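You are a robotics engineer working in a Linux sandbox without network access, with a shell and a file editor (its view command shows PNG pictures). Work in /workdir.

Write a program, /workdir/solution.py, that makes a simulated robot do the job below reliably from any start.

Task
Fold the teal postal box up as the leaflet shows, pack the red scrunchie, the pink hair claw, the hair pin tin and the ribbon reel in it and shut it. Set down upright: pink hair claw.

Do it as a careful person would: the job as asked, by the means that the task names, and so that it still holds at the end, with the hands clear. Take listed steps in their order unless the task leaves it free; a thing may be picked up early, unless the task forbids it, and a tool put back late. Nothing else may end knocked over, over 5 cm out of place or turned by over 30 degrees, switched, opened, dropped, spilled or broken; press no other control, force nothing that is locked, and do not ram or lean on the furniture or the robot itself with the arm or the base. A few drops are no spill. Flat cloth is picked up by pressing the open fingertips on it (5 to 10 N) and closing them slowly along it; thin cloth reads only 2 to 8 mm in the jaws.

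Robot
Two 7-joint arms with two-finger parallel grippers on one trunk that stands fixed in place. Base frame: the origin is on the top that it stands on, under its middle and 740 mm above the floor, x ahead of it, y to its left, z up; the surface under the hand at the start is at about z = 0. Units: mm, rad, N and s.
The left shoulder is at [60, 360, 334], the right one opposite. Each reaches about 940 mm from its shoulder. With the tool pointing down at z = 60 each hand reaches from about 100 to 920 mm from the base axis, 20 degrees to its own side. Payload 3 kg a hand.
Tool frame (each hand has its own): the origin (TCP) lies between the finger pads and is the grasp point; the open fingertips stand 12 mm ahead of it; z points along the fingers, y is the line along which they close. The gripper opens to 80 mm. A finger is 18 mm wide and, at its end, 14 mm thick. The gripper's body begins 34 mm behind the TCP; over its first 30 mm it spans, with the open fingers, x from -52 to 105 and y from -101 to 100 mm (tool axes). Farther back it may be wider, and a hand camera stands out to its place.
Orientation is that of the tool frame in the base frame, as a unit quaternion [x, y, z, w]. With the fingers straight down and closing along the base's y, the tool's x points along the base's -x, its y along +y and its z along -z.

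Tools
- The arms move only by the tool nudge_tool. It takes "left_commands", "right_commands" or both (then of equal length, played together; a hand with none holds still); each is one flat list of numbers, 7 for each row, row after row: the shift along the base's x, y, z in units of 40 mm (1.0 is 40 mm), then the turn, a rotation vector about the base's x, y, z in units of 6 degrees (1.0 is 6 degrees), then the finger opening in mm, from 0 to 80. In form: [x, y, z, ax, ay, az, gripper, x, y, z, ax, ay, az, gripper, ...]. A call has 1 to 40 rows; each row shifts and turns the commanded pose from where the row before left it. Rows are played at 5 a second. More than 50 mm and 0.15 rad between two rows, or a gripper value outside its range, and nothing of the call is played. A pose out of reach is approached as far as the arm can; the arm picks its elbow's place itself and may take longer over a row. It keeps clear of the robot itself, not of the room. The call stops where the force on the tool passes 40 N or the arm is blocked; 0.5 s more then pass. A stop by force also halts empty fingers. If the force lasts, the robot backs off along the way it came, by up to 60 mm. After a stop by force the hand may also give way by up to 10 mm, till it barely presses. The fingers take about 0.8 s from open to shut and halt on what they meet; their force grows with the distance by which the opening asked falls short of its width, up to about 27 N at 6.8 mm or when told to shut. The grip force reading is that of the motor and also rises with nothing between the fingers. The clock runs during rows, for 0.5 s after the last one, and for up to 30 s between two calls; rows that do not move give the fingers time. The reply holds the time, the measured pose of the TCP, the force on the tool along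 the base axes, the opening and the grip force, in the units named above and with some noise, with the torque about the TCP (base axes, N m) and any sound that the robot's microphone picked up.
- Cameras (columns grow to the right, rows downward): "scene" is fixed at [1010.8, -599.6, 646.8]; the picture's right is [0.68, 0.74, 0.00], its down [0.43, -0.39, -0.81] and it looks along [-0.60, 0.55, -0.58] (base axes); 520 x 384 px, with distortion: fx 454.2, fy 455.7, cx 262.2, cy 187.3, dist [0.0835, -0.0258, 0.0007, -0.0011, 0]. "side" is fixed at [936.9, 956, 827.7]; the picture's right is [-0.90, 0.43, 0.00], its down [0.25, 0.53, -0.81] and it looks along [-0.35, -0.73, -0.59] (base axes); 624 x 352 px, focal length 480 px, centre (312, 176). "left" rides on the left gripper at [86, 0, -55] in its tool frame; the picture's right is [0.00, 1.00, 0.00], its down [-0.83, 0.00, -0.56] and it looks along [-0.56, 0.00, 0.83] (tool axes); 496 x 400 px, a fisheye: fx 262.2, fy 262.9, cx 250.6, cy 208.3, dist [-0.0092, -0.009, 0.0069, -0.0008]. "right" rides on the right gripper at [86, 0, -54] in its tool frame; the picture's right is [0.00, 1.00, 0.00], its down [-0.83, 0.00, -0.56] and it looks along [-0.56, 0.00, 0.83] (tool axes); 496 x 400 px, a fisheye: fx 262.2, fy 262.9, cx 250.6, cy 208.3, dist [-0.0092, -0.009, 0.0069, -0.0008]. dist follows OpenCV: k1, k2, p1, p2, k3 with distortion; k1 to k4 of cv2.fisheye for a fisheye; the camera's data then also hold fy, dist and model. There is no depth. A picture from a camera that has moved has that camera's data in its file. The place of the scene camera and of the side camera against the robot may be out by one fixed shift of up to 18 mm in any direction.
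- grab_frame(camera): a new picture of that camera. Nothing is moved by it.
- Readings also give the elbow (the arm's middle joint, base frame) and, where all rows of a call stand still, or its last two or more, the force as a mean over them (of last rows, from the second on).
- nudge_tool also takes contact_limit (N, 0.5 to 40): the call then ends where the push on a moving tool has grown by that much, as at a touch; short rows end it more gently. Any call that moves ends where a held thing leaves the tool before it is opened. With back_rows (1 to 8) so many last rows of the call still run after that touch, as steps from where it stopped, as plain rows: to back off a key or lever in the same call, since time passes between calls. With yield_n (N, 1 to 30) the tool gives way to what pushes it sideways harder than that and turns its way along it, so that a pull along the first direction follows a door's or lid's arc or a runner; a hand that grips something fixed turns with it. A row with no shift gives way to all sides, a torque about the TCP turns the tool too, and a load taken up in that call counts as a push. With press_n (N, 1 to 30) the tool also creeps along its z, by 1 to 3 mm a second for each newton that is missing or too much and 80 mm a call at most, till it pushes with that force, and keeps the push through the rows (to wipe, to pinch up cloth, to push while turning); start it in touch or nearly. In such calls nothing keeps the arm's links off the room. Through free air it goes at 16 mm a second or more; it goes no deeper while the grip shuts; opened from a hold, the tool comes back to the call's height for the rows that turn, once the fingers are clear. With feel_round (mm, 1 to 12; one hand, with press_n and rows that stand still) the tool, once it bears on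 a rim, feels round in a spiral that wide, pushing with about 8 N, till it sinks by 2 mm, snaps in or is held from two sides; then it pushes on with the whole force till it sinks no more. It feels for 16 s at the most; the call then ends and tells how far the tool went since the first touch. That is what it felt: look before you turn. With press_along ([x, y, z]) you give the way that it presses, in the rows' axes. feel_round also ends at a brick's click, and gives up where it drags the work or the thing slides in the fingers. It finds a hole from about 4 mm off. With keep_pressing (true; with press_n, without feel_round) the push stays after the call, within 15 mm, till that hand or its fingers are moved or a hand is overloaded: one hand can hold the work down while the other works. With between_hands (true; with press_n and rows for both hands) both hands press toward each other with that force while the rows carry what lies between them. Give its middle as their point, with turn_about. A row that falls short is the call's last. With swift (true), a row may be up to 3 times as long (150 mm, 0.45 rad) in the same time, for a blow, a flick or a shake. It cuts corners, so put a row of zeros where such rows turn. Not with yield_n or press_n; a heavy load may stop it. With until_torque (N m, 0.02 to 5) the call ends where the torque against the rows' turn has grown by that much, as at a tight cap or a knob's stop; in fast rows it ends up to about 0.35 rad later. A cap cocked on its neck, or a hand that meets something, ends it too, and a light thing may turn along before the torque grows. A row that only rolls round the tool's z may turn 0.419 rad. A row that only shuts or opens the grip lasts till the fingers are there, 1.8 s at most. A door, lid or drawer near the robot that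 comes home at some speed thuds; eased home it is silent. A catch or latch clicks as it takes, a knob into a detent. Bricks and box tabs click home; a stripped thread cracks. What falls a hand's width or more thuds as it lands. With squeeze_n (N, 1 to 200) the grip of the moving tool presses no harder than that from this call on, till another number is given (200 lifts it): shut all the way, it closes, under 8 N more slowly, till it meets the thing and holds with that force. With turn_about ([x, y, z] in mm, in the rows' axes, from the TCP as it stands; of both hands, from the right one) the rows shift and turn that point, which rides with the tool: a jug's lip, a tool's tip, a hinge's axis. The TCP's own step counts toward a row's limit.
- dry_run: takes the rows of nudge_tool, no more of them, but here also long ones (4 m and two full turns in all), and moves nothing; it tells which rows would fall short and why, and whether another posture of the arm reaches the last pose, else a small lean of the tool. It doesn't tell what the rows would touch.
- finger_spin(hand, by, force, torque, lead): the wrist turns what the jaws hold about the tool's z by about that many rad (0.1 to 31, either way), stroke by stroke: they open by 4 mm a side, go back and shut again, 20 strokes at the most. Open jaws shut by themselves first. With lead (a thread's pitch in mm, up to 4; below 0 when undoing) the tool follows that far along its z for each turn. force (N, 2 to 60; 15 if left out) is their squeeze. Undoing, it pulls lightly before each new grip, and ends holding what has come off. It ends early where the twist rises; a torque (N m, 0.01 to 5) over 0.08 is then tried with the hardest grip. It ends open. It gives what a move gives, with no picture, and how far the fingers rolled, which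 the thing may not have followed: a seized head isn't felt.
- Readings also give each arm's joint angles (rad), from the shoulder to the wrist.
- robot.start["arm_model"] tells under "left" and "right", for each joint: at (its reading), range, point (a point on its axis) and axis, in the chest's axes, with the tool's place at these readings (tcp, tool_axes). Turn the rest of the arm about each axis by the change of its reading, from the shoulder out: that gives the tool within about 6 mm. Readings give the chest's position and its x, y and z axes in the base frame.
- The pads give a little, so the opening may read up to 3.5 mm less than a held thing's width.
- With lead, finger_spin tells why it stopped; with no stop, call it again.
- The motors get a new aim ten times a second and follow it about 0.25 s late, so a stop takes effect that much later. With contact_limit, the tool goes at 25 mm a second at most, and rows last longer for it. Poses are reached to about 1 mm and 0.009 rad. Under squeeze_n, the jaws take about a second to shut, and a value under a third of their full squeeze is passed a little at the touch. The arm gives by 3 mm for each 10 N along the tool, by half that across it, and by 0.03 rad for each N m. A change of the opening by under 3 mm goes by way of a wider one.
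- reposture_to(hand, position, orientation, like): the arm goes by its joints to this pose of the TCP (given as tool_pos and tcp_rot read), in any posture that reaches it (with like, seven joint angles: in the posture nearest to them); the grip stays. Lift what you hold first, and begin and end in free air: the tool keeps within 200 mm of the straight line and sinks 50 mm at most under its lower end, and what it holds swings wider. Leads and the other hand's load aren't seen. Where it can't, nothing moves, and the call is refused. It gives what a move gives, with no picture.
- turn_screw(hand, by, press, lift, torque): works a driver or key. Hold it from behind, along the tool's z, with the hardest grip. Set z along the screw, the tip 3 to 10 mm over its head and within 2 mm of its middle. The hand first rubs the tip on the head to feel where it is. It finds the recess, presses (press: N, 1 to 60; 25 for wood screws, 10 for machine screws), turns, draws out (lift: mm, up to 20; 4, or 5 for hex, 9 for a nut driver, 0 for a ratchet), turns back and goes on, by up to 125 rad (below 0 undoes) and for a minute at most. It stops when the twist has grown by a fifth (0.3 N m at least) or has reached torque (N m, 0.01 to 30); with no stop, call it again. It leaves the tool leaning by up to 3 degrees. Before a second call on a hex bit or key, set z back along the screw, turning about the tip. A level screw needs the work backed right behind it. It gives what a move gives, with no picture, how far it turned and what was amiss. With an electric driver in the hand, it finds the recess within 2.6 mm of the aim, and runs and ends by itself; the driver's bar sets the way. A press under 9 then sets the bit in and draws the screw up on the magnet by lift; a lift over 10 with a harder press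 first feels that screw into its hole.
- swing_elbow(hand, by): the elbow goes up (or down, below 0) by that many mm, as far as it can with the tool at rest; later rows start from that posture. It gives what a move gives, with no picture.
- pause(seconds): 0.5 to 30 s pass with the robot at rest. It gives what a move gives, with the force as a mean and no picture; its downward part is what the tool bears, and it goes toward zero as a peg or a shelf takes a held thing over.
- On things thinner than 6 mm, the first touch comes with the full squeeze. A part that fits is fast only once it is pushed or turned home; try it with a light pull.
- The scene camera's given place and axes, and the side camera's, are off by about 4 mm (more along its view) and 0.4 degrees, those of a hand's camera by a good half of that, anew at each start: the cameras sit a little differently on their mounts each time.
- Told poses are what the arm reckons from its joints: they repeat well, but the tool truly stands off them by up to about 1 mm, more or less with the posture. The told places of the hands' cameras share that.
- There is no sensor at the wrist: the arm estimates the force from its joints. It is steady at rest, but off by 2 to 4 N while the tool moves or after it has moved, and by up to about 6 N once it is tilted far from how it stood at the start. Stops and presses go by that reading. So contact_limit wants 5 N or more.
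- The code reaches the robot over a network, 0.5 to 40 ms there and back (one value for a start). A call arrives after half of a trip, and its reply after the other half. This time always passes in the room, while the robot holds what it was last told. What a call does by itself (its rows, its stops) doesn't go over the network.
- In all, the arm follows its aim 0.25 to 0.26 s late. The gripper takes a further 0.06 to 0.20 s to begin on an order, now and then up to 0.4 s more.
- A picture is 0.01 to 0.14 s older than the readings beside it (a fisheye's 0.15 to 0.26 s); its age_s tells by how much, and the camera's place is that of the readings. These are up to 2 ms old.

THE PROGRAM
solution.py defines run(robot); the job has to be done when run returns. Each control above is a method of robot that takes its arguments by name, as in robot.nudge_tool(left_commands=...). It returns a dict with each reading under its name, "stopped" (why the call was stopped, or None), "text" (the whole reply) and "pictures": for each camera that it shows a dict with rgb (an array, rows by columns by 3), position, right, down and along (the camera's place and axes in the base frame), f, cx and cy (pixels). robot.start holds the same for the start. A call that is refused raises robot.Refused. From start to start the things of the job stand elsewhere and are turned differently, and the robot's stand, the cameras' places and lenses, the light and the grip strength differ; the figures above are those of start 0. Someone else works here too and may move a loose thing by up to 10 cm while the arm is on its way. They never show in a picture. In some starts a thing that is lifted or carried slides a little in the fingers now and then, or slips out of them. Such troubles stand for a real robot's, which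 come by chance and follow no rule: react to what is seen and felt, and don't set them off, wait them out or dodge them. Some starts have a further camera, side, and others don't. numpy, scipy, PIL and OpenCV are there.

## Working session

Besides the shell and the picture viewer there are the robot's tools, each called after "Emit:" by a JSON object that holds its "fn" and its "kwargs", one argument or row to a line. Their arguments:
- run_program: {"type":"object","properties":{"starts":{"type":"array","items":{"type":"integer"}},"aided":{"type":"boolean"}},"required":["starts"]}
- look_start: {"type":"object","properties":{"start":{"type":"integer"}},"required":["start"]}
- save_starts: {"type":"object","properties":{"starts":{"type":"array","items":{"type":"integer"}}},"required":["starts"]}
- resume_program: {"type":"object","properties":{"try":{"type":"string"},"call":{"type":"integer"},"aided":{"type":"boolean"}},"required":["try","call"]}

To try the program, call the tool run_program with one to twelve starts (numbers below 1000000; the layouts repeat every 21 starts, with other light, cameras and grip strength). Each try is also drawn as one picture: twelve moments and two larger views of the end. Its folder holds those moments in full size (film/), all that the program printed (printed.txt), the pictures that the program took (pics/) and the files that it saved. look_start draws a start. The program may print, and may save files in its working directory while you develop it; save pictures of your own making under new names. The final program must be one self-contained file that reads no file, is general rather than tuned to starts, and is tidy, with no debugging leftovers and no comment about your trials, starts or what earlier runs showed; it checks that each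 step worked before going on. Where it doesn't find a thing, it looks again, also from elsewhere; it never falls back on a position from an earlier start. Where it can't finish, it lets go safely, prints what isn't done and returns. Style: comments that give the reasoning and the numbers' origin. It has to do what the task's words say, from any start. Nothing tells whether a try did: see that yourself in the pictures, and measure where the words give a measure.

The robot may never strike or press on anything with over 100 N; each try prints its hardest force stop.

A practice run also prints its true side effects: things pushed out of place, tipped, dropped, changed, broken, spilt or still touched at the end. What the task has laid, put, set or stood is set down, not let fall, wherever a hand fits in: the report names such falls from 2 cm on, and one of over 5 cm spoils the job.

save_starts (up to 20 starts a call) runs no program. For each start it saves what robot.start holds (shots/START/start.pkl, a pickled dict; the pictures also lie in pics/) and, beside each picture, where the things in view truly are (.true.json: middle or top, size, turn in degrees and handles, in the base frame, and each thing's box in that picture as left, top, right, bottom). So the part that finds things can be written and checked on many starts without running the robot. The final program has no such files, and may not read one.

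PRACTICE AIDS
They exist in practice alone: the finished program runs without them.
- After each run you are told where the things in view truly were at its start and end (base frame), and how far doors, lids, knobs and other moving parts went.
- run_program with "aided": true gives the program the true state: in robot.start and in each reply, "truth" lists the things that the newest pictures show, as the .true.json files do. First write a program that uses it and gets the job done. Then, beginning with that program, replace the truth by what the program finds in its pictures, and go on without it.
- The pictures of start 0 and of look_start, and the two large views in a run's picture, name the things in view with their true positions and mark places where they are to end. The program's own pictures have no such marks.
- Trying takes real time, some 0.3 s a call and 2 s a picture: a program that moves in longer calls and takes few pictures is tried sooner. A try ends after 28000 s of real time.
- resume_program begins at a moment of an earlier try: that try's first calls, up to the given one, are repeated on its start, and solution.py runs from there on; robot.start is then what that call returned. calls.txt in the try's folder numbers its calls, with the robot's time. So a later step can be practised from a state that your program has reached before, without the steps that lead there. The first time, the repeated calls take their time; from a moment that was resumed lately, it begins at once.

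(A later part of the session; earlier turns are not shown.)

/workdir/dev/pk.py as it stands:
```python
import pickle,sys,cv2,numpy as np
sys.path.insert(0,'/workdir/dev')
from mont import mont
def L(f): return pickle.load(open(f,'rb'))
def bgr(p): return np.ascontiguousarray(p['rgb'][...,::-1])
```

```bash
cd /workdir && cat src/50_fold.py; cat tmp/body; cat dev/mk
```

```text
# A crease keeps about 0.6 of the angle at which it was held for ten seconds, so each is bent well past its goal.
DWELL = 10
WALL_PINCH = 5  # an opening that holds the 9.5 mm front wall with 15 N; the full squeeze skews its rim


class Folder(Bench):
    """The leaflet's steps. Numbers are in box axes; spins and leans keep the hands clear of the walls and each other."""

    def holder(self, u, v, spin, tilt=0):
        """Open fingers on the board, tilted toward the camera's side. Two points keep the blank from turning."""
        return self.box.pose((u, v, 0), spin, -tilt * level(spin)[:2], MAX_OPENING)

    def hold(self, hand, pose, force=20, brace=(0, 0, 0)):
        """Holds the board down. The brace takes up the arm's give against the push that is to come."""
        self.arms.move(hand, pose.tips_at(15), pose.tips_at(BOARD + 2.5))
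        self.arms.press(hand, 7, settle=3)
        down = self.arms.aim[hand]
        self.arms.press(hand, force, -UP, down, down, down, down.but(self.box.way(brace)), step=2, settle=2)
        self.arms.holding[hand] = force

    def lift_edge(self, hand, crease, out, length, spin, final=45, push=17):
        """Starts a flat panel up. No finger fits under it, so one pushes on its edge, toward the crease, and rises."""
        arms, box = self.arms, self.box
        out = np.array(out, float)
        start = box.pose(crease + out * (length + 4), spin, lead=-out)

        def ray(angle):
            return box.way(out * cos(angle) + UP * sin(angle))

        # The edge is 3 mm high and poses are good to 1 mm, so the table's height is felt first.
        arms.move(hand, start.tips_at(25), start.tips_at(3), free=True)
        arms.move(hand, start.tips_at(-1.2), step=0.6, settle=1)
        table = arms.measured(hand).height()
        for attempt in range(4):
            heights = (6, 3.5, 2, 1.2, 0.7) if attempt else (2, 2, 1.2, 0.7)
            arms.move(hand, *[start.tips_at(table + z) for z in heights], step=12)
            idle = arms.force(hand)
            arms.press(hand, 9, -ray(0), settle=3)
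            arms.press(hand, push, -ray(0), settle=3)
            if (start.tcp - arms.aim[hand].tcp) @ ray(0) > 22:
                raise Halted("the board has slid away")
            # Friction alone lifts the first few degrees, and the finger slips least when it rises slowly.
            rise = [arms.aim[hand].but(length * (ray(angle) - ray(0)))
                    for angle in (2, 4, 6.5, 9, *np.linspace(13, final, 6))]
            arms.press(hand, push, -ray(15), *rise, settle=1)
            held = (arms.force(hand) - idle) @ ray(0) > 3
            arms.move(hand, start.tips_at(30), step=15, free=True)
            # The long panels are stiffer and lag on the finger, so they are lifted twice.
            if held and (attempt or length < 45):
                break
        arms.move(hand, start.tips_at(75), settle=1)

    def arc(self, crease, out, length, angles, spin, lean, bite=10):
        """Poses in which the shut fingers bear on a panel's outer face, bite mm from its edge."""
        out = np.array(out, float)
        shaft = -self.box.pose((0, 0, 0), spin, lean).axes[:, 2] @ self.box.axes
        shaft = unit(out * (shaft @ out) + UP * shaft[2])
        poses = []
        for angle in angles:
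            along, normal = out * cos(angle) + UP * sin(angle), out * sin(angle) - UP * cos(angle)
            # At first the panel's edge slides up the finger; past the finger's own slope, its tip is on the face.
            point = crease + along * length + normal * BOARD / 2 - bite * (shaft if shaft @ normal < 0 else along)
            poses.append(self.box.pose(point, spin, lean, lead=-out - 0.3 * UP))
        return poses

    def raise_side(self, side):
        arms, name = self.arms, ("side", side)
        # An arm that comes from the near side takes the near part; the hands' poses are then mirrored end for end.
        way = -1 if self.box.skew == BACK else 1
        hand, holder = (self.box.front_hand, self.box.lid_hand)[::side * way]
        out, v = np.array([side, 0.0, 0.0]), way * (-15 if side == FAR else 10)
        hold = self.holder(-75, 10 * way, -50 * way, 15) if side == FAR else self.holder(56, -30 * way, 180 * way, 10)
        if side == NEAR:
            arms.hover({holder: self.box.pose((100, -100 * way, 0), 180 * way)})
            arms.hover({hand: self.box.pose((-130, 100 * way, 0), -180 * way)})
        way *= side
        arms.hover({hand: self.box.pose((130 * side, v, 0), 180 * way), holder: hold})
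        self.angles.setdefault(name, 0)
        self.glance(hand, name)
        self.hold(holder, hold, brace=(0 if side == FAR else -4, 0, 0))
        if self.angles[name] < 18:
            self.lift_edge(hand, (SIDE_U * side, v, 0), out, WALL, 180 * way)
            self.angles[name] = 24
            self.glance(hand, name, within=25)
        crease, spin, lean = np.array([SIDE_U * side, -80 * way, BOARD / 2]), 160 * way, (0, -10 * way)
        beside = self.box.pose(crease + out * (WALL + 4.5) + UP * 7, spin, lean, lead=-out - 0.3 * UP)
        arms.move(hand, beside.but(UP * 45), beside.but(UP * 13), free=True)
        arms.move(hand, beside, *self.arc(crease, out, WALL, np.linspace(20, 140, 17), spin, lean), step=12)
        arms.press(hand, 12, self.box.way(-0.6 * out - 0.8 * UP))
        self.robot.pause(seconds=DWELL)
        back = self.arc(crease, out, WALL, (120, 100, 80, 68), spin, lean)
        arms.move(hand, *back, back[-1].tips_at(70), step=20, free=True)
        self.angles[name] = 88
        self.look(hand, name)
        return self.angles[name] > 76

    def along_box(self, end):
        """The spin, with the fingers closing along v, that leaves the wrist of this end's hand room to turn."""
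        return -180 * end if self.box.skew == end else 0

    def fold_ear(self, hand, side, end):
        """Pinches an ear from above and swings it in round its upright crease. Returns whether it was in the grip."""
        arms, box = self.arms, self.box

        def grip(angle, opening):
            middle = np.array([94 * side, EAR_V * end, 25]) + 47 * np.array([-side * sin(angle), end * cos(angle), 0])
            lean = (side * np.interp(angle, (90, 150), (0, 6)), 0)
            return box.pose(middle, self.along_box(end) - end * side * (90 - angle), lean, opening)

        final = 148  # then the inner finger meets the side wall
        first = self.angles.get(("ear", side, end)) or 18
        astride = grip(first, 70).but(box.u * side * (18 if first == 18 else 0))
        arms.hover({hand: astride}, height=68)
        arms.move(hand, astride, astride.but(opening=26), grip(first, 26), grip(first, 0), step=20)
        arms.move(hand, *[grip(angle, 0) for angle in np.linspace(first, final, 20)[1:]], settle=5)
        pinched = 1.5 < arms.width(hand) < 9
        if end == BACK:
            self.robot.pause(seconds=DWELL)
        arms.move(hand, *[grip(angle, 0) for angle in np.linspace(final, 85, 10)[1:]],
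                  grip(85, 30), grip(85, 30).tips_at(68), free=True)
        self.angles["ear", side, end] = 85 if pinched else 0
        return pinched

    def fold_ears(self, end):
        arms = self.arms
        hand, holder = (self.box.lid_hand, self.box.front_hand)[::end]
        hold = self.holder(0, -175, 90) if end == BACK else self.holder(0, 190, -90)
        arms.hover({hand: self.box.pose((93, 139 * end, 0), self.along_box(end) - 72 * end),
                    holder: kept_off(ARM_FEET[holder], hold.but(-self.box.v * end * 100))})
        arms.hover({holder: hold})
        self.glance(hand)
        self.hold(holder, hold, 16)
        names = [("ear", side, end) for side in (FAR, NEAR)]
        for name in names:
            if self.angles.get(name, 0) < 60:
                self.fold_ear(hand, *name[1:])
        self.look(hand, *names)
        return all(self.angles[name] > 60 for name in names)

    def jaw(self, v, z, lean, opening):
        """The front hand astride the front wall, over the far tab; (v, z) is the tip of the inner finger's pad."""
        box = self.box
        pose = box.pose((0, 0, 0), 180, (0, -lean), opening)
        inner = pose.tip_corners().mean(0) + box.way([0, cos(lean), sin(lean)]) * opening / 2
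        return pose.but(box.place((51, v, z)) - inner)

    def follow(self, path, **options):
        self.arms.move(self.box.front_hand, *[self.jaw(*point) for point in path], **options)

    def roll_front(self):
        """Raises the front wall and rolls the inner wall over the ears, until its tabs click into their slots."""
        arms, hand, holder = self.arms, self.box.front_hand, self.box.lid_hand
        hold = self.holder(-8, 72, 0)
        arms.hover({hand: self.box.pose((51, -220, 0), 180)})
        arms.hover({holder: hold})
        self.glance(hand)
        self.hold(holder, hold, brace=(-2, -2, 0))
        if self.angles.get("front", 0) < 10:
            self.lift_edge(hand, (51, -149, 0), (0, -1, 0), 53.5, 180, final=50, push=15)
            self.angles.update(front=2, rim=10, inner=10)
            self.glance(hand, "inner", within=25)
            if 2 * self.angles["front"] + self.angles["rim"] + self.angles["inner"] < 14:
                return False
        self.angles.update(front=45, rim=40, inner=50)  # as they spring back if the step is broken off
        # The outer finger gets under the raised edge and sweeps the panels up; the fingers open as it goes.
        self.follow([(-221, 1.5, 0, 0)], free=True)
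        self.follow([(-211.5, 3, 0, 0), (-206.5, 14, 0, 0), (-198.5, 32, 0, 0), (-180, 50, 0, 0),
                     (-160, 60, 0, 0), (-135, 66, 0, 20), (-122, 67, 5, 35), (-110, 68, 10, 50), (-88, 67, 20, 60)], step=12)
        self.follow([(-70, 68, 25, 52), (-52, 68, 28, 56), (-55, 65, 27, 54)], step=6)
        self.square_sides()
        self.follow([(-54.5, 58, 22, 50), (-56, 46, 15, 46.5), (-58, 35, 5, 42.5), (-63, 24, 0, 37)], step=5, settle=1)
        loose = arms.aim[holder].but(opening=70)
        arms.move(holder, loose.but(UP * 8), loose.tips_at(66), step=8, free=True)
        hold = self.holder(0, 75, -90).but(opening=70)
        arms.hover({holder: hold}, height=60)
        self.hold(holder, hold, 15)
        self.follow([(-71, 16, 0, 29), (-79, 14, 0, 21)], step=4, settle=1)
        if not self.seat_tabs():
            raise Halted("the tabs did not click")
        self.angles.update({name: 90 for name in ("front", "rim", "inner", ("side", FAR), ("side", NEAR),
                                                  ("ear", FAR, FRONT), ("ear", NEAR, FRONT))})
        arms.hover({holder: arms.aim[holder].but(self.box.v * 100)}, height=62)
        loose = arms.aim[hand].but(opening=30)
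        arms.move(hand, loose, loose.tips_at(70), free=True)
        return True

    def grip_front(self, box, aside=0):
        """The front hand astride the finished front wall, shifted and leant toward the near side by aside."""
        return box.pose((-30 - aside, -93.1, 28), 0 if self.box.skew == BACK else 180, (-aside, 0), 40)

    def tow(self, goal):
        """Draws the box by its front wall to a place, unless it is there."""
        arms, box, hand = self.arms, self.box, self.box.front_hand
        if box.near(goal, 12, 4):
            return True
        grip, loose = self.grip_front(box), self.grip_front(goal)
        arms.hover({hand: grip, box.lid_hand: self.parked(box.lid_hand)}, self.headroom())
        arms.move(hand, grip, grip.but(opening=WALL_PINCH), settle=4, step=15)
        there = loose.but(opening=WALL_PINCH)
        arms.move(hand, there, there, loose, loose.tips_at(75), step=15, free=True)
        self.box = goal
        self.look(hand if box.skew == FRONT else box.lid_hand, v=100)
        return False

    def square_sides(self):
        """Presses on the back ears and draws them together, which sets the sides upright for the inner wall."""
        arms, hand = self.arms, self.box.lid_hand
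        ears = self.box.pose((0, 92.5, 56), -90, opening=MAX_OPENING)
        arms.hover({hand: ears}, height=66)
        arms.move(hand, ears, ears.tips_at(53), step=10, settle=1)
        arms.press(hand, 12)
        on = arms.aim[hand]
        arms.move(hand, *[on.but(-UP * 1.3 * i, opening=MAX_OPENING - 4 * i) for i in range(1, 5)], settle=1)
        arms.press(hand, 14)

    def seat_tabs(self):
        arms, hand = self.arms, self.box.front_hand
        double_wall = 9.5
        self.follow([(-93.2 + (arms.width(hand) - double_wall) / 2, 12, 0, 0)], settle=3)
        # The tabs drag on the bottom. Nodding the shut hand walks them along until the two walls lie together.
        for _ in range(6):
            v = -93.2 + (arms.width(hand) - double_wall) / 2
            if arms.width(hand) < double_wall + 1:
                break
            for lean in (7, -2):
                self.follow([(v, 12, lean / 2, 0), (v, 12, lean, 0)])
        self.follow([(v, 12, 0, 0)])
        # With a light grip the fingers slide down until the palm is on the rim, and rock on it until both click.
        arms.move(hand, arms.measured(hand), settle=1, squeeze_n=9)
        arms.press(hand, 20)
        arms.press(hand, 30)
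        for _ in range(9):
            self.rock_palm()
            if arms.clicks >= 2:
                break
        # The pinch holds the tabs a little beyond their slots; let go, they sink the last millimetre.
        arms.move(hand, arms.aim[hand].but(UP * 3, opening=16), squeeze_n=200, settle=3)
        arms.press(hand, 30)
        self.rock_palm()
        arms.move(hand, arms.aim[hand].but(UP * 24), step=8, free=True, settle=1)
        return arms.clicks > 0

    def rock_palm(self):
        """Tips the front hand by 4 degrees either way along the rim, about its palm, 34 mm behind the TCP."""
        hand, across = self.box.front_hand, self.box.u
        down = self.arms.aim[hand]
        self.arms.press(hand, 30, -UP, *[Pose(down.tcp - across * 34 * sin(lean), down.spin, down.lean + across[:2] * lean,
                                              down.opening) for lean in 4 * sin(np.arange(30, 361, 30))], settle=1)

    def fold_over(self, hand, name, crease, out, length, spin, lean, final):
        """Folds a wing or the flap over the lid to the final angle, provided that its edge is already raised."""
        arms = self.arms
        self.angles[name] = 24
        self.glance(hand, name, within=25)
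        if self.angles[name] < 10:
            return
        box, out = self.box, np.array(out, float)

        def ray(angle):
            return box.way(out * cos(angle) + UP * sin(angle))

        start = box.pose(crease + out * (length + 6), spin, lean, lead=-out - 0.3 * UP)
        arms.move(hand, start.tips_at(55), start.tips_at(25), start.tips_at(3), step=15, free=True, settle=1)
        arms.press(hand, 10, -ray(0), settle=6)
        rise = [arms.aim[hand].but(length * (ray(angle) - ray(20))) for angle in np.linspace(20, 70, 8)[1:]]
        arms.press(hand, 10, -ray(10), *rise, settle=1)
        arms.move(hand, *self.arc(crease, out, length, np.linspace(90, final, 10), spin, lean), step=12, settle=2)
        self.robot.pause(seconds=DWELL)
        back = self.arc(crease, out, length, np.linspace(final, final / 2, 5)[1:], spin, lean)
        arms.move(hand, *back, back[-1].tips_at(70), step=20, free=True)
        self.angles[name] = 0.6 * final

    def fold_wing(self, side):
        arms, box, name = self.arms, self.box, ("wing", side)
        way = -1 if box.skew == FRONT else 1  # as for the sides
        far_hand, near_hand = (box.lid_hand, box.front_hand)[::way]
        hand, holder = (far_hand, near_hand)[::side]
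        spin, middle = -180 * way if side == FAR else 0, 235 if way > 0 else 215
        hold = (self.holder(-40, middle - 13 * way, 0, 22) if side == FAR else
                self.holder(58, middle + 15 * way, -180 * way, 22))
        goals = {hand: box.pose((125 * side, middle, 0), spin), holder: hold}
        arms.hover({far_hand: goals[far_hand]})
        arms.hover({near_hand: goals[near_hand].but(-box.v * 100 * way)}, height=65)
        arms.hover({near_hand: goals[near_hand]}, height=65)
        self.angles.setdefault(name, 0)
        self.glance(hand, name)
        self.hold(holder, hold, brace=(0 if side == FAR else -3, 0, 0))
        if self.angles[name] < 18:
            self.lift_edge(hand, (WING_U * side, middle - 7 * side * way, 0), (side, 0, 0), WING, spin, push=14)
        # An arm from the near side has its wrist close to the leaflet and can lean out only a little.
        lean = (12, 10 * way) if side == FAR else (-4 if box.skew else -12, 0)
        crease = (WING_U * side, 247 + 41 * side * way, BOARD / 2)
        self.fold_over(hand, name, crease, (side, 0, 0), WING, spin, lean, 161)
        arms.hover({near_hand: arms.aim[near_hand].but(-box.v * 150 * way)}, height=65)
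        self.look(far_hand, name, v=160)
        return self.angles[name] > 86

    def fold_flap(self):
        arms, box = self.arms, self.box
        hand, holder = box.lid_hand, box.front_hand
        hold = self.holder(-8, 200, 90, 10)
        arms.hover({hand: box.pose((30, 380, 0), -90), holder: hold.but(-box.v * 150)})
        arms.hover({holder: hold})
        self.angles.setdefault("flap", 0)
        self.glance(hand, "flap")
        self.hold(holder, hold)
        if self.angles["flap"] < 18:
            self.lift_edge(hand, (30, FLAP_V, 0), (0, 1, 0), FLAP, -90, push=13)
        # The flap is left short of upright: it is its spring against the front wall that keeps the lid down.
        self.fold_over(hand, "flap", (-40, FLAP_V, BOARD / 2), (0, 1, 0), FLAP, -90, (0, 20), 135)
        arms.hover({holder: arms.aim[holder].but(-box.v * 200)}, height=65)
        self.look(hand, "flap", v=200)
        return self.angles["flap"] > 70

    def behind_lid(self, angles):
        """Poses in which the open fingers push on the lid's outside, while it and the back wall turn as one."""
        lean = 20 if self.box.skew == BACK else 30  # close to its own foot the wrist cannot bend back further
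        return [pose.but(opening=60) for pose in
                self.arc((0, BACK_V, BOARD / 2), (0, 1, 0), 228, angles, -90, (0, lean), bite=20)]

    def push_lid_up(self):
        arms, hand = self.arms, self.box.lid_hand
        start = self.behind_lid([20])[0].but(self.box.v * 25)
        arms.hover({hand: start.but(self.box.v * 20)}, height=OVER_LID)
        arms.move(hand, start, *self.behind_lid(range(20, 111, 5)), step=25)

    def crimp_ear(self, side):
        """Squeezes a back ear against its side wall. One that rests short of 88 degrees jams the back wall."""
        arms, hand = self.arms, self.box.lid_hand

        def jaws(angle, play):
            # The outer finger runs along the side wall, the inner one round the crease, 38 mm from it.
            inner, outer = SIDE_U - BOARD / 2 - 38 * sin(angle), SIDE_U + BOARD / 2 + play
            return self.box.pose((side * (inner + outer) / 2, EAR_V + FINGER_WIDTH / 2 + 38 * cos(angle), 22), -90,
                                 opening=outer - inner)

        arms.hover({hand: jaws(55, 8)}, height=68)
        arms.move(hand, *[jaws(angle, 8) for angle in range(55, 150, 10)], jaws(155, 4), jaws(162, 0), step=15, settle=10)
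        arms.move(hand, *[jaws(angle, 8) for angle in range(155, 70, -10)], jaws(75, 8).tips_at(68), free=True)
        self.angles["ear", side, BACK] = 93

    def raise_back(self):
        """Lifts the lid by its flap until it stays off the table, then pushes it and the back wall upright."""
        arms, box = self.arms, self.box
        hand, holder = box.lid_hand, box.front_hand

        def on_flap(angle, opening):
            # The lid and the wall are drawn straight; with slack, the lid's crease would bend instead of the wall's.
            pose = box.pose((0, 0, 0), 0 if box.skew == FRONT else -180, (0, -8 - 0.65 * angle), opening)
            crease = (20, BACK_V, BOARD / 2) + (FLAP_V - BACK_V - 1) * np.array([0, cos(angle), sin(angle)])
            return pose.but(box.place(crease) - 16 * pose.axes[:, 2] - pose.tip_corners().mean(0))

        grip = self.grip_front(box, aside=25 if box.skew == BACK else 0)
        arms.hover({holder: grip, hand: self.parked(hand)}, self.headroom())
        arms.move(holder, grip, grip.but(opening=WALL_PINCH), settle=1, step=15)
        if "back" not in self.angles:
            for side in (NEAR, FAR):
                self.crimp_ear(side)
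            self.angles.update(back=0, lid=0)
        slope = self.angles["back"] + 0.8 * self.angles["lid"]
        if slope < 22:
            arms.hover({hand: on_flap(slope, 50)}, height=on_flap(slope, 50).height() + 45)
            arms.move(hand, on_flap(slope, 50), on_flap(slope, 0), step=15, settle=1)
            self.angles.update(back=15, lid=8)
            arms.move(hand, *[on_flap(angle, 0) for angle in np.linspace(slope, 68, 15)[1:]], step=15)
            self.robot.pause(seconds=DWELL)
            loose = on_flap(23, 50)
            arms.move(hand, *[on_flap(angle, 0) for angle in range(63, 22, -5)], loose,
                      loose.but(-50 * loose.axes[:, 2]), step=25, free=True)
        self.push_lid_up()
        self.angles.update(back=40, lid=15)
        self.robot.pause(seconds=DWELL)
        # The lid is let sink back again: upright it would be in the way of the hand that packs.
        arms.move(hand, *self.behind_lid(range(105, 34, -5)), self.parked(hand), step=25, free=True)
        loose = arms.aim[holder].but(opening=30)
        arms.move(holder, loose, loose.tips_at(80), step=15, free=True)
        self.look(holder, "back")
        return self.angles["back"] > 25

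    def on_lid(self, angle):
        """The open fingers on the lid when it points this way (180 is shut), with the back wall upright."""
        along, normal = np.array([0, cos(angle), sin(angle)]), np.array([0, sin(angle), -cos(angle)])
        # Toward the end they slide back, to leave room for the hand that tucks the flap.
        reach, lean = np.interp(angle, (125, 160), (158, 136)), np.interp(angle, (120, 180), (30, 18))
        point = (0, BACK_V, LID_V - BACK_V + BOARD / 2) + reach * along + normal * BOARD / 2
        return self.box.pose(point, -90, (0, lean), 60, lead=-normal)

    def shut(self):
        arms, box = self.arms, self.box
        hand, other = box.lid_hand, box.front_hand

        def at_front(v, z):
            return box.pose((0, v, z), 90, (0, -35), 60, lead=(0, 1, 0))

        # The front hand first keeps the box from sliding, then tucks the flap in behind the front wall.
        arms.hover({each: self.parked(each) for each in HANDS}, OVER_LID)
        arms.hover({other: at_front(-112, 50)})
        arms.move(other, at_front(-112, 50), at_front(-99, 44), step=12)
        self.push_lid_up()
        self.angles.update(back=52, lid=57)  # as they spring back unless the flap holds them
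        arms.move(hand, *[self.on_lid(angle) for angle in (125, 135, 145, 155, 162, 166)], step=12)
        arms.move(other, at_front(-110, 50), at_front(-110, 66), at_front(-81, 66), step=4)
        arms.move(hand, self.on_lid(170.5), step=2)
        arms.move(other, at_front(-121, 66), step=10)
        # The lid stays down only once it has been pressed right home, a little past level.
        arms.move(hand, self.on_lid(179), step=3)
        arms.press(hand, 13, settle=10)
        self.robot.pause(seconds=DWELL)
        arms.move(hand, arms.aim[hand].but(UP * 20), step=5, free=True)
        return self.is_shut()

    def is_shut(self):
        """Seen from behind the box, a lid that stands open by 3 degrees hides the table beyond the front wall."""
        hand = self.box.lid_hand
        # Beside the shut lid, the sides show only their brown cut edges, as if they leant in by 2 degrees.
        shut = {**self.angles, "back": 90, "lid": 90, ("side", FAR): 92, ("side", NEAR): 92}
        behind = self.view_box(hand, -90, v=300)
        if search_angle(behind, self.box, shut, "lid", range(0, 91, 2)) > 45:
            self.angles = shut
        self.look(hand, v=0)
        return search_angle(behind, self.box, shut, "lid", range(0, 91, 2)) > 85
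    job.robot.strict=False; t0=time.time()
    try:
        for s in plan(job):
            job.insist(*s)
            if job.robot.bad>25: return
    except Unfinished as e: print('FAILED',e)
    snap(job,'scene'); note(job,'end real %d'%(time.time()-t0),True)
cd /workdir; cat src/[0-8]*.py dev/shim.py dev/head.py - > solution.py; python3 -m py_compile solution.py
```

```bash
cd /workdir && ls dev tmp | head -100; cat dev/shim.py dev/head.py; cat dev/preview.py; cat dev/sub.py dev/brief dev/state
```

```text
dev:
base.py
brief
cl.py
core_old.py
e1.py
fold1.py
ft.py
geo.py
gt.py
h.py
head.py
jplot.py
kin.py
lay.py
layouts.json
log
m1.py
m2.py
maps
maps.py
mk
mont.py
near.py
ov.py
pair.py
pk.py
preview.py
scan.py
shim.py
show.py
state
sub.py
tab.py
tr.py
vis.py

tmp:
20_old.py
a.png
b.png
b2
body
cl.py
e.py
g.py
hue.py
mp.py
o1
o2
ov.py
r.py
s.py
s1.py
src_before_skew
t.py
t2.py
t3.py
tk.py
tk2
trace

import builtins, pickle, time
np.set_printoptions(precision=1, suppress=True, linewidth=200)
NAMES=['left side','right side','left front ear','right front ear','left back ear','right back ear','front wall','wall top','inner wall','back wall','lid','left lid wing','right lid wing','lid flap']
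SHORT=['LS','RS','LFE','RFE','LBE','RBE','FW','WT','IW','BW','LID','LW','RW','FL']
def log(*a):
    with open('log.txt','a') as f: builtins.print(*a,file=f)
class Spy:
    def __init__(s,r):
        s.r=r; s.T={}; s.start=r.start; s.Refused=r.Refused; s.n=0; s.last={}; s.hist=[]; s.strict=True; s.bad=0; s.fake=type(r).__name__=='Fake'; s.take(r.start)
    def take(s,d):
        for t in d.get('truth') or []: s.T[t['name'].replace('teal postal box ','')]=t
        N={t['name'].replace('teal postal box ','') for t in d.get('truth') or []}
        if 'lid' in N and 'back wall' not in N and 'teal postal box' in s.T:
            p=true_frame(s.T).local(s.T['lid']['pivot']); s.T['back wall']=dict(now=np.degrees(np.arctan2(p[2]-2*s.T['teal postal box']['centre'][2]+2,p[1]-96.6)),pivot=[0,0,0])
        if d.get('stopped'): log('  STOP',s.n,d['stopped'].replace('(the readings are from after the stop)','').replace('; the commanded pose is now the measured one',''))
        for l in d.get('text','').split('\n'):
            if s.n and l.strip() and not l.startswith(('t:','left_','right_','chest','stopped in','played all','taken','stops so far','left joints','right joints','head pan','every row is','hardest press')) and 'pics/' not in l: log('  TXT',s.n,l[:260])
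        if 'left_tool_pos' in d and not s.fake:
            pickle.dump((s.n,{k:v for k,v in d.items() if k not in('pictures','truth')}),open('hist.pkl','ab'))
        return d
    def __getattr__(s,k):
        f=getattr(s.r,k)
        def g(*a,**kw):
            s.n+=1; d=s.take(f(*a,**kw))
            if 'limit' in str(d.get('stopped')) and 'contact_limit' not in kw and s.strict: raise SystemExit
            s.bad+=('out of reach' in d.get('text','') or bool(d.get('stopped')))
            if s.strict and (s.bad>4 or s.T.get('teal postal box',{}).get('tilt',0)>6): log('ABORT'); raise SystemExit
            return d
        return g
def true_frame(T):
    B=T['teal postal box']; c=np.array(B['centre']); y=np.radians(B['yaw'])
    P=[(0,0,*c[:2])]+[(u,v,*T[n]['pivot'][:2]) for n,u,v in(('left side',-91.6,0),('right side',91.6,0),('front wall',0,-96.5),('back wall',0,96.6)) if n in T and np.hypot(*(np.array(T[n]['pivot'])-c-turn(UP,B['yaw'])@[u,v,0])[:2])<2.5]
    P=np.array(P); a=P[:,0]+1j*P[:,1]; w=P[:,2]+1j*P[:,3]
    r=np.sum((w-w.mean())*np.conj(a-a.mean()))+3300*np.exp(1j*y); r/=abs(r); o=w.mean()-r*a.mean()
    return BoxFrame((o.real,o.imag),np.degrees(np.angle(r)))
def note(job,tag='',full=False):
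    s=job.robot
    if s.fake: s.r.mark(tag); return
    d=job.arms.reading; txt=''; fr=getattr(job,'box',None)
    if 'teal postal box' in s.T:
        fr=true_frame(s.T); A={k:s.T[n]['now'] for k,n in zip(SHORT,NAMES) if n in s.T}
        txt="box %.0f %.0f %.1f"%(*fr.origin[:2],bearing(fr.u))+(' TILT%d'%s.T['teal postal box']['tilt'] if s.T['teal postal box']['tilt'] else '')+' '+' '.join('%s%.0f'%(k,v) for k,v in A.items() if full or abs(v-s.last.get(k,0))>0.9)
        for k,v in A.items():
            if abs(v-s.last.get(k,0))>0.9: s.last[k]=v
    if fr is not None:
        for k,h in(('F',fr.front_hand),('K',fr.lid_hand)):
            txt+=' |%s %.0f %.0f %.1f f %.0f %.0f %.0f g%.0f'%(k,*fr.local(job.arms.measured(h).tip_corners().mean(0)),*job.arms.force(h)@fr.axes,job.arms.width(h))
    log('#%d t%.0f'%(s.n,d['t']),tag,txt)
def snap(job,*cams):
    for c in cams:
        d=job.robot.grab_frame(camera=c)
        if not job.robot.fake: pickle.dump((d['pictures'][c],dict(job.robot.T)),open('s%03d_%s.pkl'%(job.robot.n,c),'wb'))
def tab(job,tag=''):
    if job.robot.fake: return
    T=job.robot.T; f,w,i=[T[n]['now'] for n in('front wall','wall top','inner wall')]; d=lambda a:np.array([-cos(a),sin(a)])
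    p=np.array([-96.5,1.5])+49*d(f)+6.8*d(f+w)+50.2*d(f+w+i); h=job.box.front_hand; fr=true_frame(T)
    log('#%d'%job.robot.n,tag,'FW%.1f WT%.1f IW%.1f tab %.1f %.1f'%(f,w,i,*p),'|F %.1f %.1f %.1f f %.0f %.0f %.0f g%.1f %.0fN'%(*fr.local(job.arms.measured(h).tip_corners().mean(0)),*job.arms.force(h)@fr.axes,job.arms.width(h),job.arms.reading[h+'_grasp_force']))

def true_angles(T,box):
    R,Lf=('right','left')[::box.mirror]; N={'front':'front wall','rim':'wall top','inner':'inner wall','back':'back wall','lid':'lid','flap':'lid flap'}
    for s,w in((1,R),(-1,Lf)): N.update({('side',s):w+' side',('ear',s,-1):w+' front ear',('ear',s,1):w+' back ear',('wing',s):w+' lid wing'})
    return {k:T[n]['now'] for k,n in N.items() if n in T}
def _view(self,hand):
    if self.robot.fake: return None
    p=self.robot.grab_frame(camera=hand)['pictures'][hand]; b=self.box
    pickle.dump((p,dict(self.robot.T),self.mounts[hand].copy(),b and (b.origin,b.heading),dict(self.angles)),open('s%03d_%s.pkl'%(self.robot.n,hand),'wb'))
    return View(p,self.mounts[hand])
Bench.view=_view
_fit=fit_box; _sh=[0]
def fit_box(*a,**k):
    r=_fit(*a,**k); _sh[0]=r[2] if len(a)>3 else _sh[0] if k else max(_sh[0],r[2])
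    if len(a)>3: log('  cal',r[0].origin,'%.1f'%r[0].heading,' '.join('%.2f'%x for x in r[2]),*a[3])
    return r
_measure=Bench.measure
def _m(self,view,names,*box,**k):
    import sys
    _sh[0]=[0]; ok=_measure(self,view,names,*box,**k); T=self.robot.T; who=sys._getframe(1).f_code.co_name+':'+sys._getframe(2).f_code.co_name
    txt='#%d t%.0f %s %.2f box %.0f %.0f %.1f'%(self.robot.n,self.arms.reading['t'],who,_sh[0][0],*self.box.origin[:2],wrap(self.box.heading)); A={}
    if 'teal postal box' in T: f=true_frame(T); A=true_angles(T,f); txt+=' err %.1f %.1f %.1f'%(*f.local(self.box.origin)[:2],wrap(self.box.heading-f.heading))
    log(txt,' '.join('%s %.0f'%(n if isinstance(n,str) else n[0],self.angles[n])+('/%.0f'%A[n] if n in A else '') for n in names),'' if ok else 'BAD'); return ok
Bench.measure=_m
def print(*a): log('PRINT',*a); builtins.print(*a)
def resume(robot,mounts=None):
    job=Job(Spy(robot))
    for c in('scene',): job.robot.grab_frame(camera=c)
    return job
_loc=Packer.locate
def _l(self,name,*a):
    r=_loc(self,name,*a); t=self.robot.T.get(name); g=self.goods[name]
    log('#%d t%.0f'%(self.robot.n,self.arms.reading['t']),name,g.origin[:2],'moved %.0f'%r,*(('err',g.origin[:2]-t['centre'][:2],'z',t['centre'][2],'tilt',t.get('tilt'),'%.0f'%wrap(g.heading-t['yaw'],180) if name==CLAW else '') if t else ())); return r
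Packer.locate=_l
_re=Arms.raise_elbow
def _r(self,hand):
    a=self.reading; _re(self,hand); b=self.reading; k=hand+'_joint angles'
    if abs(a[k][2])>=.8: log('  elbow',self.robot.n,hand,np.array(a[k])[:3],np.array(b[k])[[0,1,2,4]],'%.1fs'%(b['t']-a['t']))
Arms.raise_elbow=_r
_sa=search_angle
def search_angle(v,b,A,name,ch):
    r=_sa(v,b,A,name,ch)
    if name=='lid': log('  lid search',r)
    return r
Job=globals().get('Job',Packer)
def run(robot):
    job=Job(Spy(robot)); a=job.arms
import sys,copy,json,re; sys.path.insert(0,'/workdir/dev')
from pk import *; from tr import truth; from kin import *
class Fake:
    class Refused(Exception): pass
    def __init__(s,start,box=None,leaf='keep',verbose=True):
        s.start=L(f'/workdir/shots/{start}/start.pkl'); T={}
        for k in range(start%21,40,21): T.update(truth(k))
        s.T=[t for n,t in T.items() if 'pivot' not in t]; s.box=T['teal postal box']
        if box: s.box['centre']=[box[0],box[1],2]; s.box['yaw']=box[2]
        lf=T.get('box leaflet',dict(centre=[190,50],yaw=92)); s.leaf=(lf['centre'],lf['yaw']) if leaf=='keep' else leaf
        s.start['truth']=s.T; s.k={h:Kin(s.start,h) for h in('left','right')}
        s.q={h:s.k[h].q0.copy() for h in s.k}; s.c={h:s.k[h].fk(s.q[h])[:2] for h in s.k}; s.g={h:80 for h in s.k}
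        s.B={h:Body(s.k[h],s.q[h],80) for h in s.k}; s.step=''; s.m={}; s.t=0; s.out=[]; s.res={}; s.verbose=verbose; s.f={h:[0,0,0] for h in s.k}
    def low(s,k,v):
        if v<s.m.get(k,1e9): s.m[k]=v; s.__dict__.setdefault('snap',{})[k]=(dict(s.B),dict(s.q))
    def read(s):
        d=dict(stopped=None,text='',t=s.t,truth=s.T,pictures=s.start['pictures'])
        for h in s.k: d.update({h+'_tool_pos':s.c[h][0],h+'_tcp_rot':Rotation.from_matrix(s.c[h][1]).as_quat(),h+'_force':s.f[h],h+'_grip_width':s.g[h],h+'_joint angles':s.q[h],h+'_grasp_force':10,h+'_wrist_torque':[0,0,0]})
        return d
    def nudge_tool(s,**kw):
        C={h:np.reshape(kw[h+'_commands'],(-1,7)) for h in s.k if h+'_commands' in kw}
        for i in range(len(next(iter(C.values())))):
            s.t+=0.2
            for h,c in C.items():
                r=c[i]; assert np.linalg.norm(r[:3])<=1.25 and np.linalg.norm(r[3:6])*6<8.59 and 0<=r[6]<=80
                s.f[h]=-kw.get('press_n',0)*np.array(kw.get('press_along',[0,0,0]))
                if not np.abs(r[:6]).max()>1e-6 and r[6]==s.g[h]: continue
                s.c[h]=(s.c[h][0]+r[:3]*40,Rotation.from_rotvec(np.radians(r[3:6]*6)).as_matrix()@s.c[h][1]); s.g[h]=r[6]
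                q,e=s.k[h].ik(s.q[h],*s.c[h])
                if e>3: s.low(h[0]+'REACH',-1); continue
                s.q[h]=q; b=s.B[h]=Body(s.k[h],s.q[h],r[6])
                mg=np.degrees(np.minimum(s.q[h]-s.k[h].rng[:,0],s.k[h].rng[:,1]-s.q[h])); s.low(h[0]+'j%d'%(mg.argmin()+1),mg.min()*2)
                s.low(h[0]+'stretch',(s.q[h][3]-0.47)*40)
                if s.leaf and not hasattr(s,'noleaf'): s.low(h[0]+'leaf',leaflet_sd(b.M,*s.leaf))
                if hasattr(s,'wall'): s.low(h[0]+'sill',min((np.hypot(np.maximum(s.wall-42-b.M[:,0],0),np.maximum(abs(b.M[:,2]-195)-17,0))-b.M[:,3]).min(),(s.wall-b.M[:,0]-b.M[:,3]).min()))
                s.low(h[0]+'elbow',(s.q[h][1]+0.7)*100)
                s.low(h[0]+'table',min(b.H[:,2].min(),(b.S[:b.nfore,2]-b.S[:b.nfore,3]).min())*3)
                s.low(h[0]+'pole',(np.hypot(b.M[:,0]+70,b.M[:,1])-b.M[:,3]-45).min()); s.low(h[0]+'self',b.selfd())
            s.low('arms',min(s.B['left'].sd(s.B['right'].X),s.B['right'].sd(s.B['left'].X)))
        s.t+=0.5
        return s.read()
    def grab_frame(s,camera): return s.read()
    def dry_run(s,**k): return dict(text='every row is in reach')
    def reposture_to(s,**k): return s.read()
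    def pause(s,seconds): return s.read()
    def mark(s,tag):
        for k,v in s.m.items():
            if v<(int(os.environ.get("ARMS",25)) if k=="arms" else 6):
                d=s.res.setdefault(s.step+':'+re.sub(r':\d+','',tag).split('<')[0],{})
                if v<d.get(k,(99,))[0]: d[k]=(v,re.findall(r'\d+',tag)[0]); s.__dict__.setdefault('pics',{})[s.step+':'+tag.split(':')[0]+':'+k]=s.snap[k]
        s.m={}
def preview(a):
    ns={}; exec(compile(open('/workdir/solution.py').read(),'solution.py','exec'),ns); ns['log']=lambda *a:None
    v=[int(x) for x in a.split(',')]; lay=json.load(open('/workdir/dev/layouts.json'))[str(v[0]%21)]
    f=Fake(v[0],None,(lay['leaf'][:2],lay['leaf'][2])); B=ns['Bench']; b=lay['box']
    def survey(j):
        j.look_round(); j.box=ns['BoxFrame'](b[:2],b[2]); j.leaflet=ns['Frame'](*f.leaf); t=ns['Frame'](lay['tray'][:2],lay['tray'][2]).local(ns['GRID'])
        j.taken=((abs(t[...,0])<88)&(abs(t[...,1])<98)).astype(float); j.lay=lay
        if os.path.exists('/workdir/dev/maps/%d.npy'%(v[0]%21)): j.taken=np.load('/workdir/dev/maps/%d.npy'%(v[0]%21))
        j.goods={ns[k.upper()]:ns['Frame'](lay[k][:2],lay[k][2]) for k in('reel','tin','scrunchie','claw')}
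        if abs(b[2])>100: f.wall=740 if v[0]%21==16 else 785
        p=j.work_place()[0]; f.out=f.out or ['work %d %d %d tow %d'%(*p.origin[:2],p.heading,np.linalg.norm(j.lid_place(p).origin-p.origin))]
    if len(v)>4: f.noleaf=True
    if len(v)>1: wp=B.work_place; B.work_place=lambda j:(ns['BoxFrame'](v[1:3],v[3]),wp(j)[1])
    B.survey=survey; B.measure=lambda *a,**k:True; ns['search_box']=lambda *a:None; ns['search_angle']=lambda *a:90; ns['fit_box']=lambda V,b,A,*m:(b,A,[1])
    cl=B.carry_leaflet
    def carry(j,g): f.leaf=None; ns['find_leaflet']=lambda V:g; cl(j,g); f.leaf=(g.origin,g.heading); return True
    B.carry_leaflet=carry; ns['Arms'].width=lambda s,h:5
    dr=B.drag
    def drag(j,g,*a,**k): dr(j,g,*a,**k); b[:]=[*g.origin[:2],g.heading]
    B.drag=drag; ns['Packer'].all_packed=lambda j:j.look(j.packer) or True; ns['print']=lambda *a:None
    if 'preview_hook' in ns: ns['preview_hook'](lay)
    nt=f.nudge_tool
    def nudge(**kw):
        d=nt(**kw); fr=sys._getframe(1); N=[]
        while fr:
            if fr.f_code.co_filename=='solution.py' and fr.f_code.co_name not in('g','play','move','press','hover','insist','run','follow','do'): N.append('%s:%d'%(fr.f_code.co_name,fr.f_lineno))
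            if fr.f_code.co_name=='insist': f.step=''.join(w[:4] for w in fr.f_locals['what'].split()[-2:])
            fr=fr.f_back
        f.mark('<'.join(N[:2])); d['heard']='click'; return d
    f.nudge_tool=nudge; ns['run'](f); o=[]
    for key in os.environ.get('DRAW','').split():
        if key not in f.pics: continue
        import cv2; Bd,q=f.pics[key]; im=np.full((450,600,3),255,np.uint8); c=lambda p:(int(300-p[1]/2),int(430-p[0]/2))
        for h,col in(('left',(200,0,0)),('right',(0,140,0))):
            d=[Bd['left' if h=='right' else 'right'].sd(x[None]) for x in Bd[h].X]
            for x,e in zip(Bd[h].X,d): cv2.circle(im,c(x),int(x[3]/2),(0,0,255) if e<0 else col)
            cv2.putText(im,str(np.round(q[h],1)),(5,35+15*(h=='right')),0,.45,col)
        cv2.putText(im,key,(5,15),0,.5,0); o.append(im)
    if o: cv2.imwrite('/workdir/tmp/a.png',np.hstack(o))
    return (a+' t=%d '%f.t+' '.join(f.out)+' '+'; '.join(n+' '+' '.join('%s=%d@%s'%(k,*x) for k,x in d.items()) for n,d in f.res.items()))[:1100]
if __name__=='__main__':
    import multiprocessing as mp
    for r in mp.Pool(2).imap(preview,sys.argv[1:]): print(r)
def sub(f,a,b):
    import glob; f=glob.glob('/workdir/src/%s*'%f)[0] if len(f)<3 else f
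    s=open(f).read(); assert s.count(a)==1,(f,a,s.count(a)); open(f,'w').write(s.replace(a,b))
def method(f,name,new):
    import glob,re; f=glob.glob('/workdir/src/%s*'%f)[0]; s=open(f).read()
    m=re.search(r'^( *)def %s\(.*?\n(?=\n*(?:\1def |\1@|[^ \n])|\Z)'%name,s,re.S|re.M); open(f,'w').write(s[:m.start()]+new.lstrip('\n')+s[m.end():])
cd /workdir/runs; r=${1:--}; [ $r = - ] && r=$(ls | tail -1 | cut -c1-3); for d in $r*; do echo "== $d"; grep -v "^  elbow\|would fall short\|  cal \|^PRINT.*stopped in" $d/log.txt | python3 -c "
import sys,re
o=''
for l in sys.stdin:
    m=re.match(r'#(\d+) t\d+ (\w)\w+:(\w+) (\S+) box (\S+) (\S+) (\S+)(?: err (\S+) (\S+) \S+)? (.*)',l); g=re.match(r'#(\d+) t\d+ .*?(\w+) \[.*moved (\d+)',l)
    if m and 'BAD' not in l and max(abs(float(m[8] or 0)),abs(float(m[9] or 0)))<4.5: o+='%s%s:%s '%(m[2],m[1],(m[3][-5:]+' ' if m[2]=='l' and not m[10].strip() else '')+m[10].strip()+(' @%s,%s'%(m[5],m[6]) if m[2]=='l' else ''))
    elif g and int(g[3])<10: o+='%s:%s '%(g[1],g[2][:5])
    else: o+='\n'+l.strip().replace('out of reach, approached as far as the arm can: ','')[:160]+'\n'
print(o.replace('\n\n','\n').strip())"; done
#!/usr/bin/env python3
# state RUN CALL: lines that restore the job as at the first picture after that call (else the last before)
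import sys,glob,re; sys.path.insert(0,'/workdir/dev')
from pk import *
F=sorted(glob.glob('/workdir/runs/%s*/s[0-9]*t.pkl'%sys.argv[1])); f=([x for x in F if int(re.search(r'/s(\d+)_',x)[1])>int(sys.argv[2])] or F[-1:])[0]
for h in('left','right'): print("    job.mounts[%r][:]=%s"%(h,L([x for x in F if h in x][-1])[2].round(3).tolist()))
_,_,_,b,A=L(f)[:5]; print("    job.box=BoxFrame(%s,%.2f); job.angles=%s; box=job.box; F,K=box.front_hand,box.lid_hand"%(b[0].round(2).tolist(),b[1],{k:round(float(v),1) for k,v in A.items()}))
```

```bash
cd /workdir && ls; ls -d */088* 2>/dev/null; nproc; free -g
```

```text
__pycache__
dev
log.txt
pics
runs
shots
solution.py
src
start0
tmp
runs/088_start10
runs/088_start13
runs/088_start14
runs/088_start29
runs/088_start40
runs/088_start6
2
               total        used        free      shared  buff/cache   available
Mem:               3           0           3           0           0           3
Swap:              0           0           0
```

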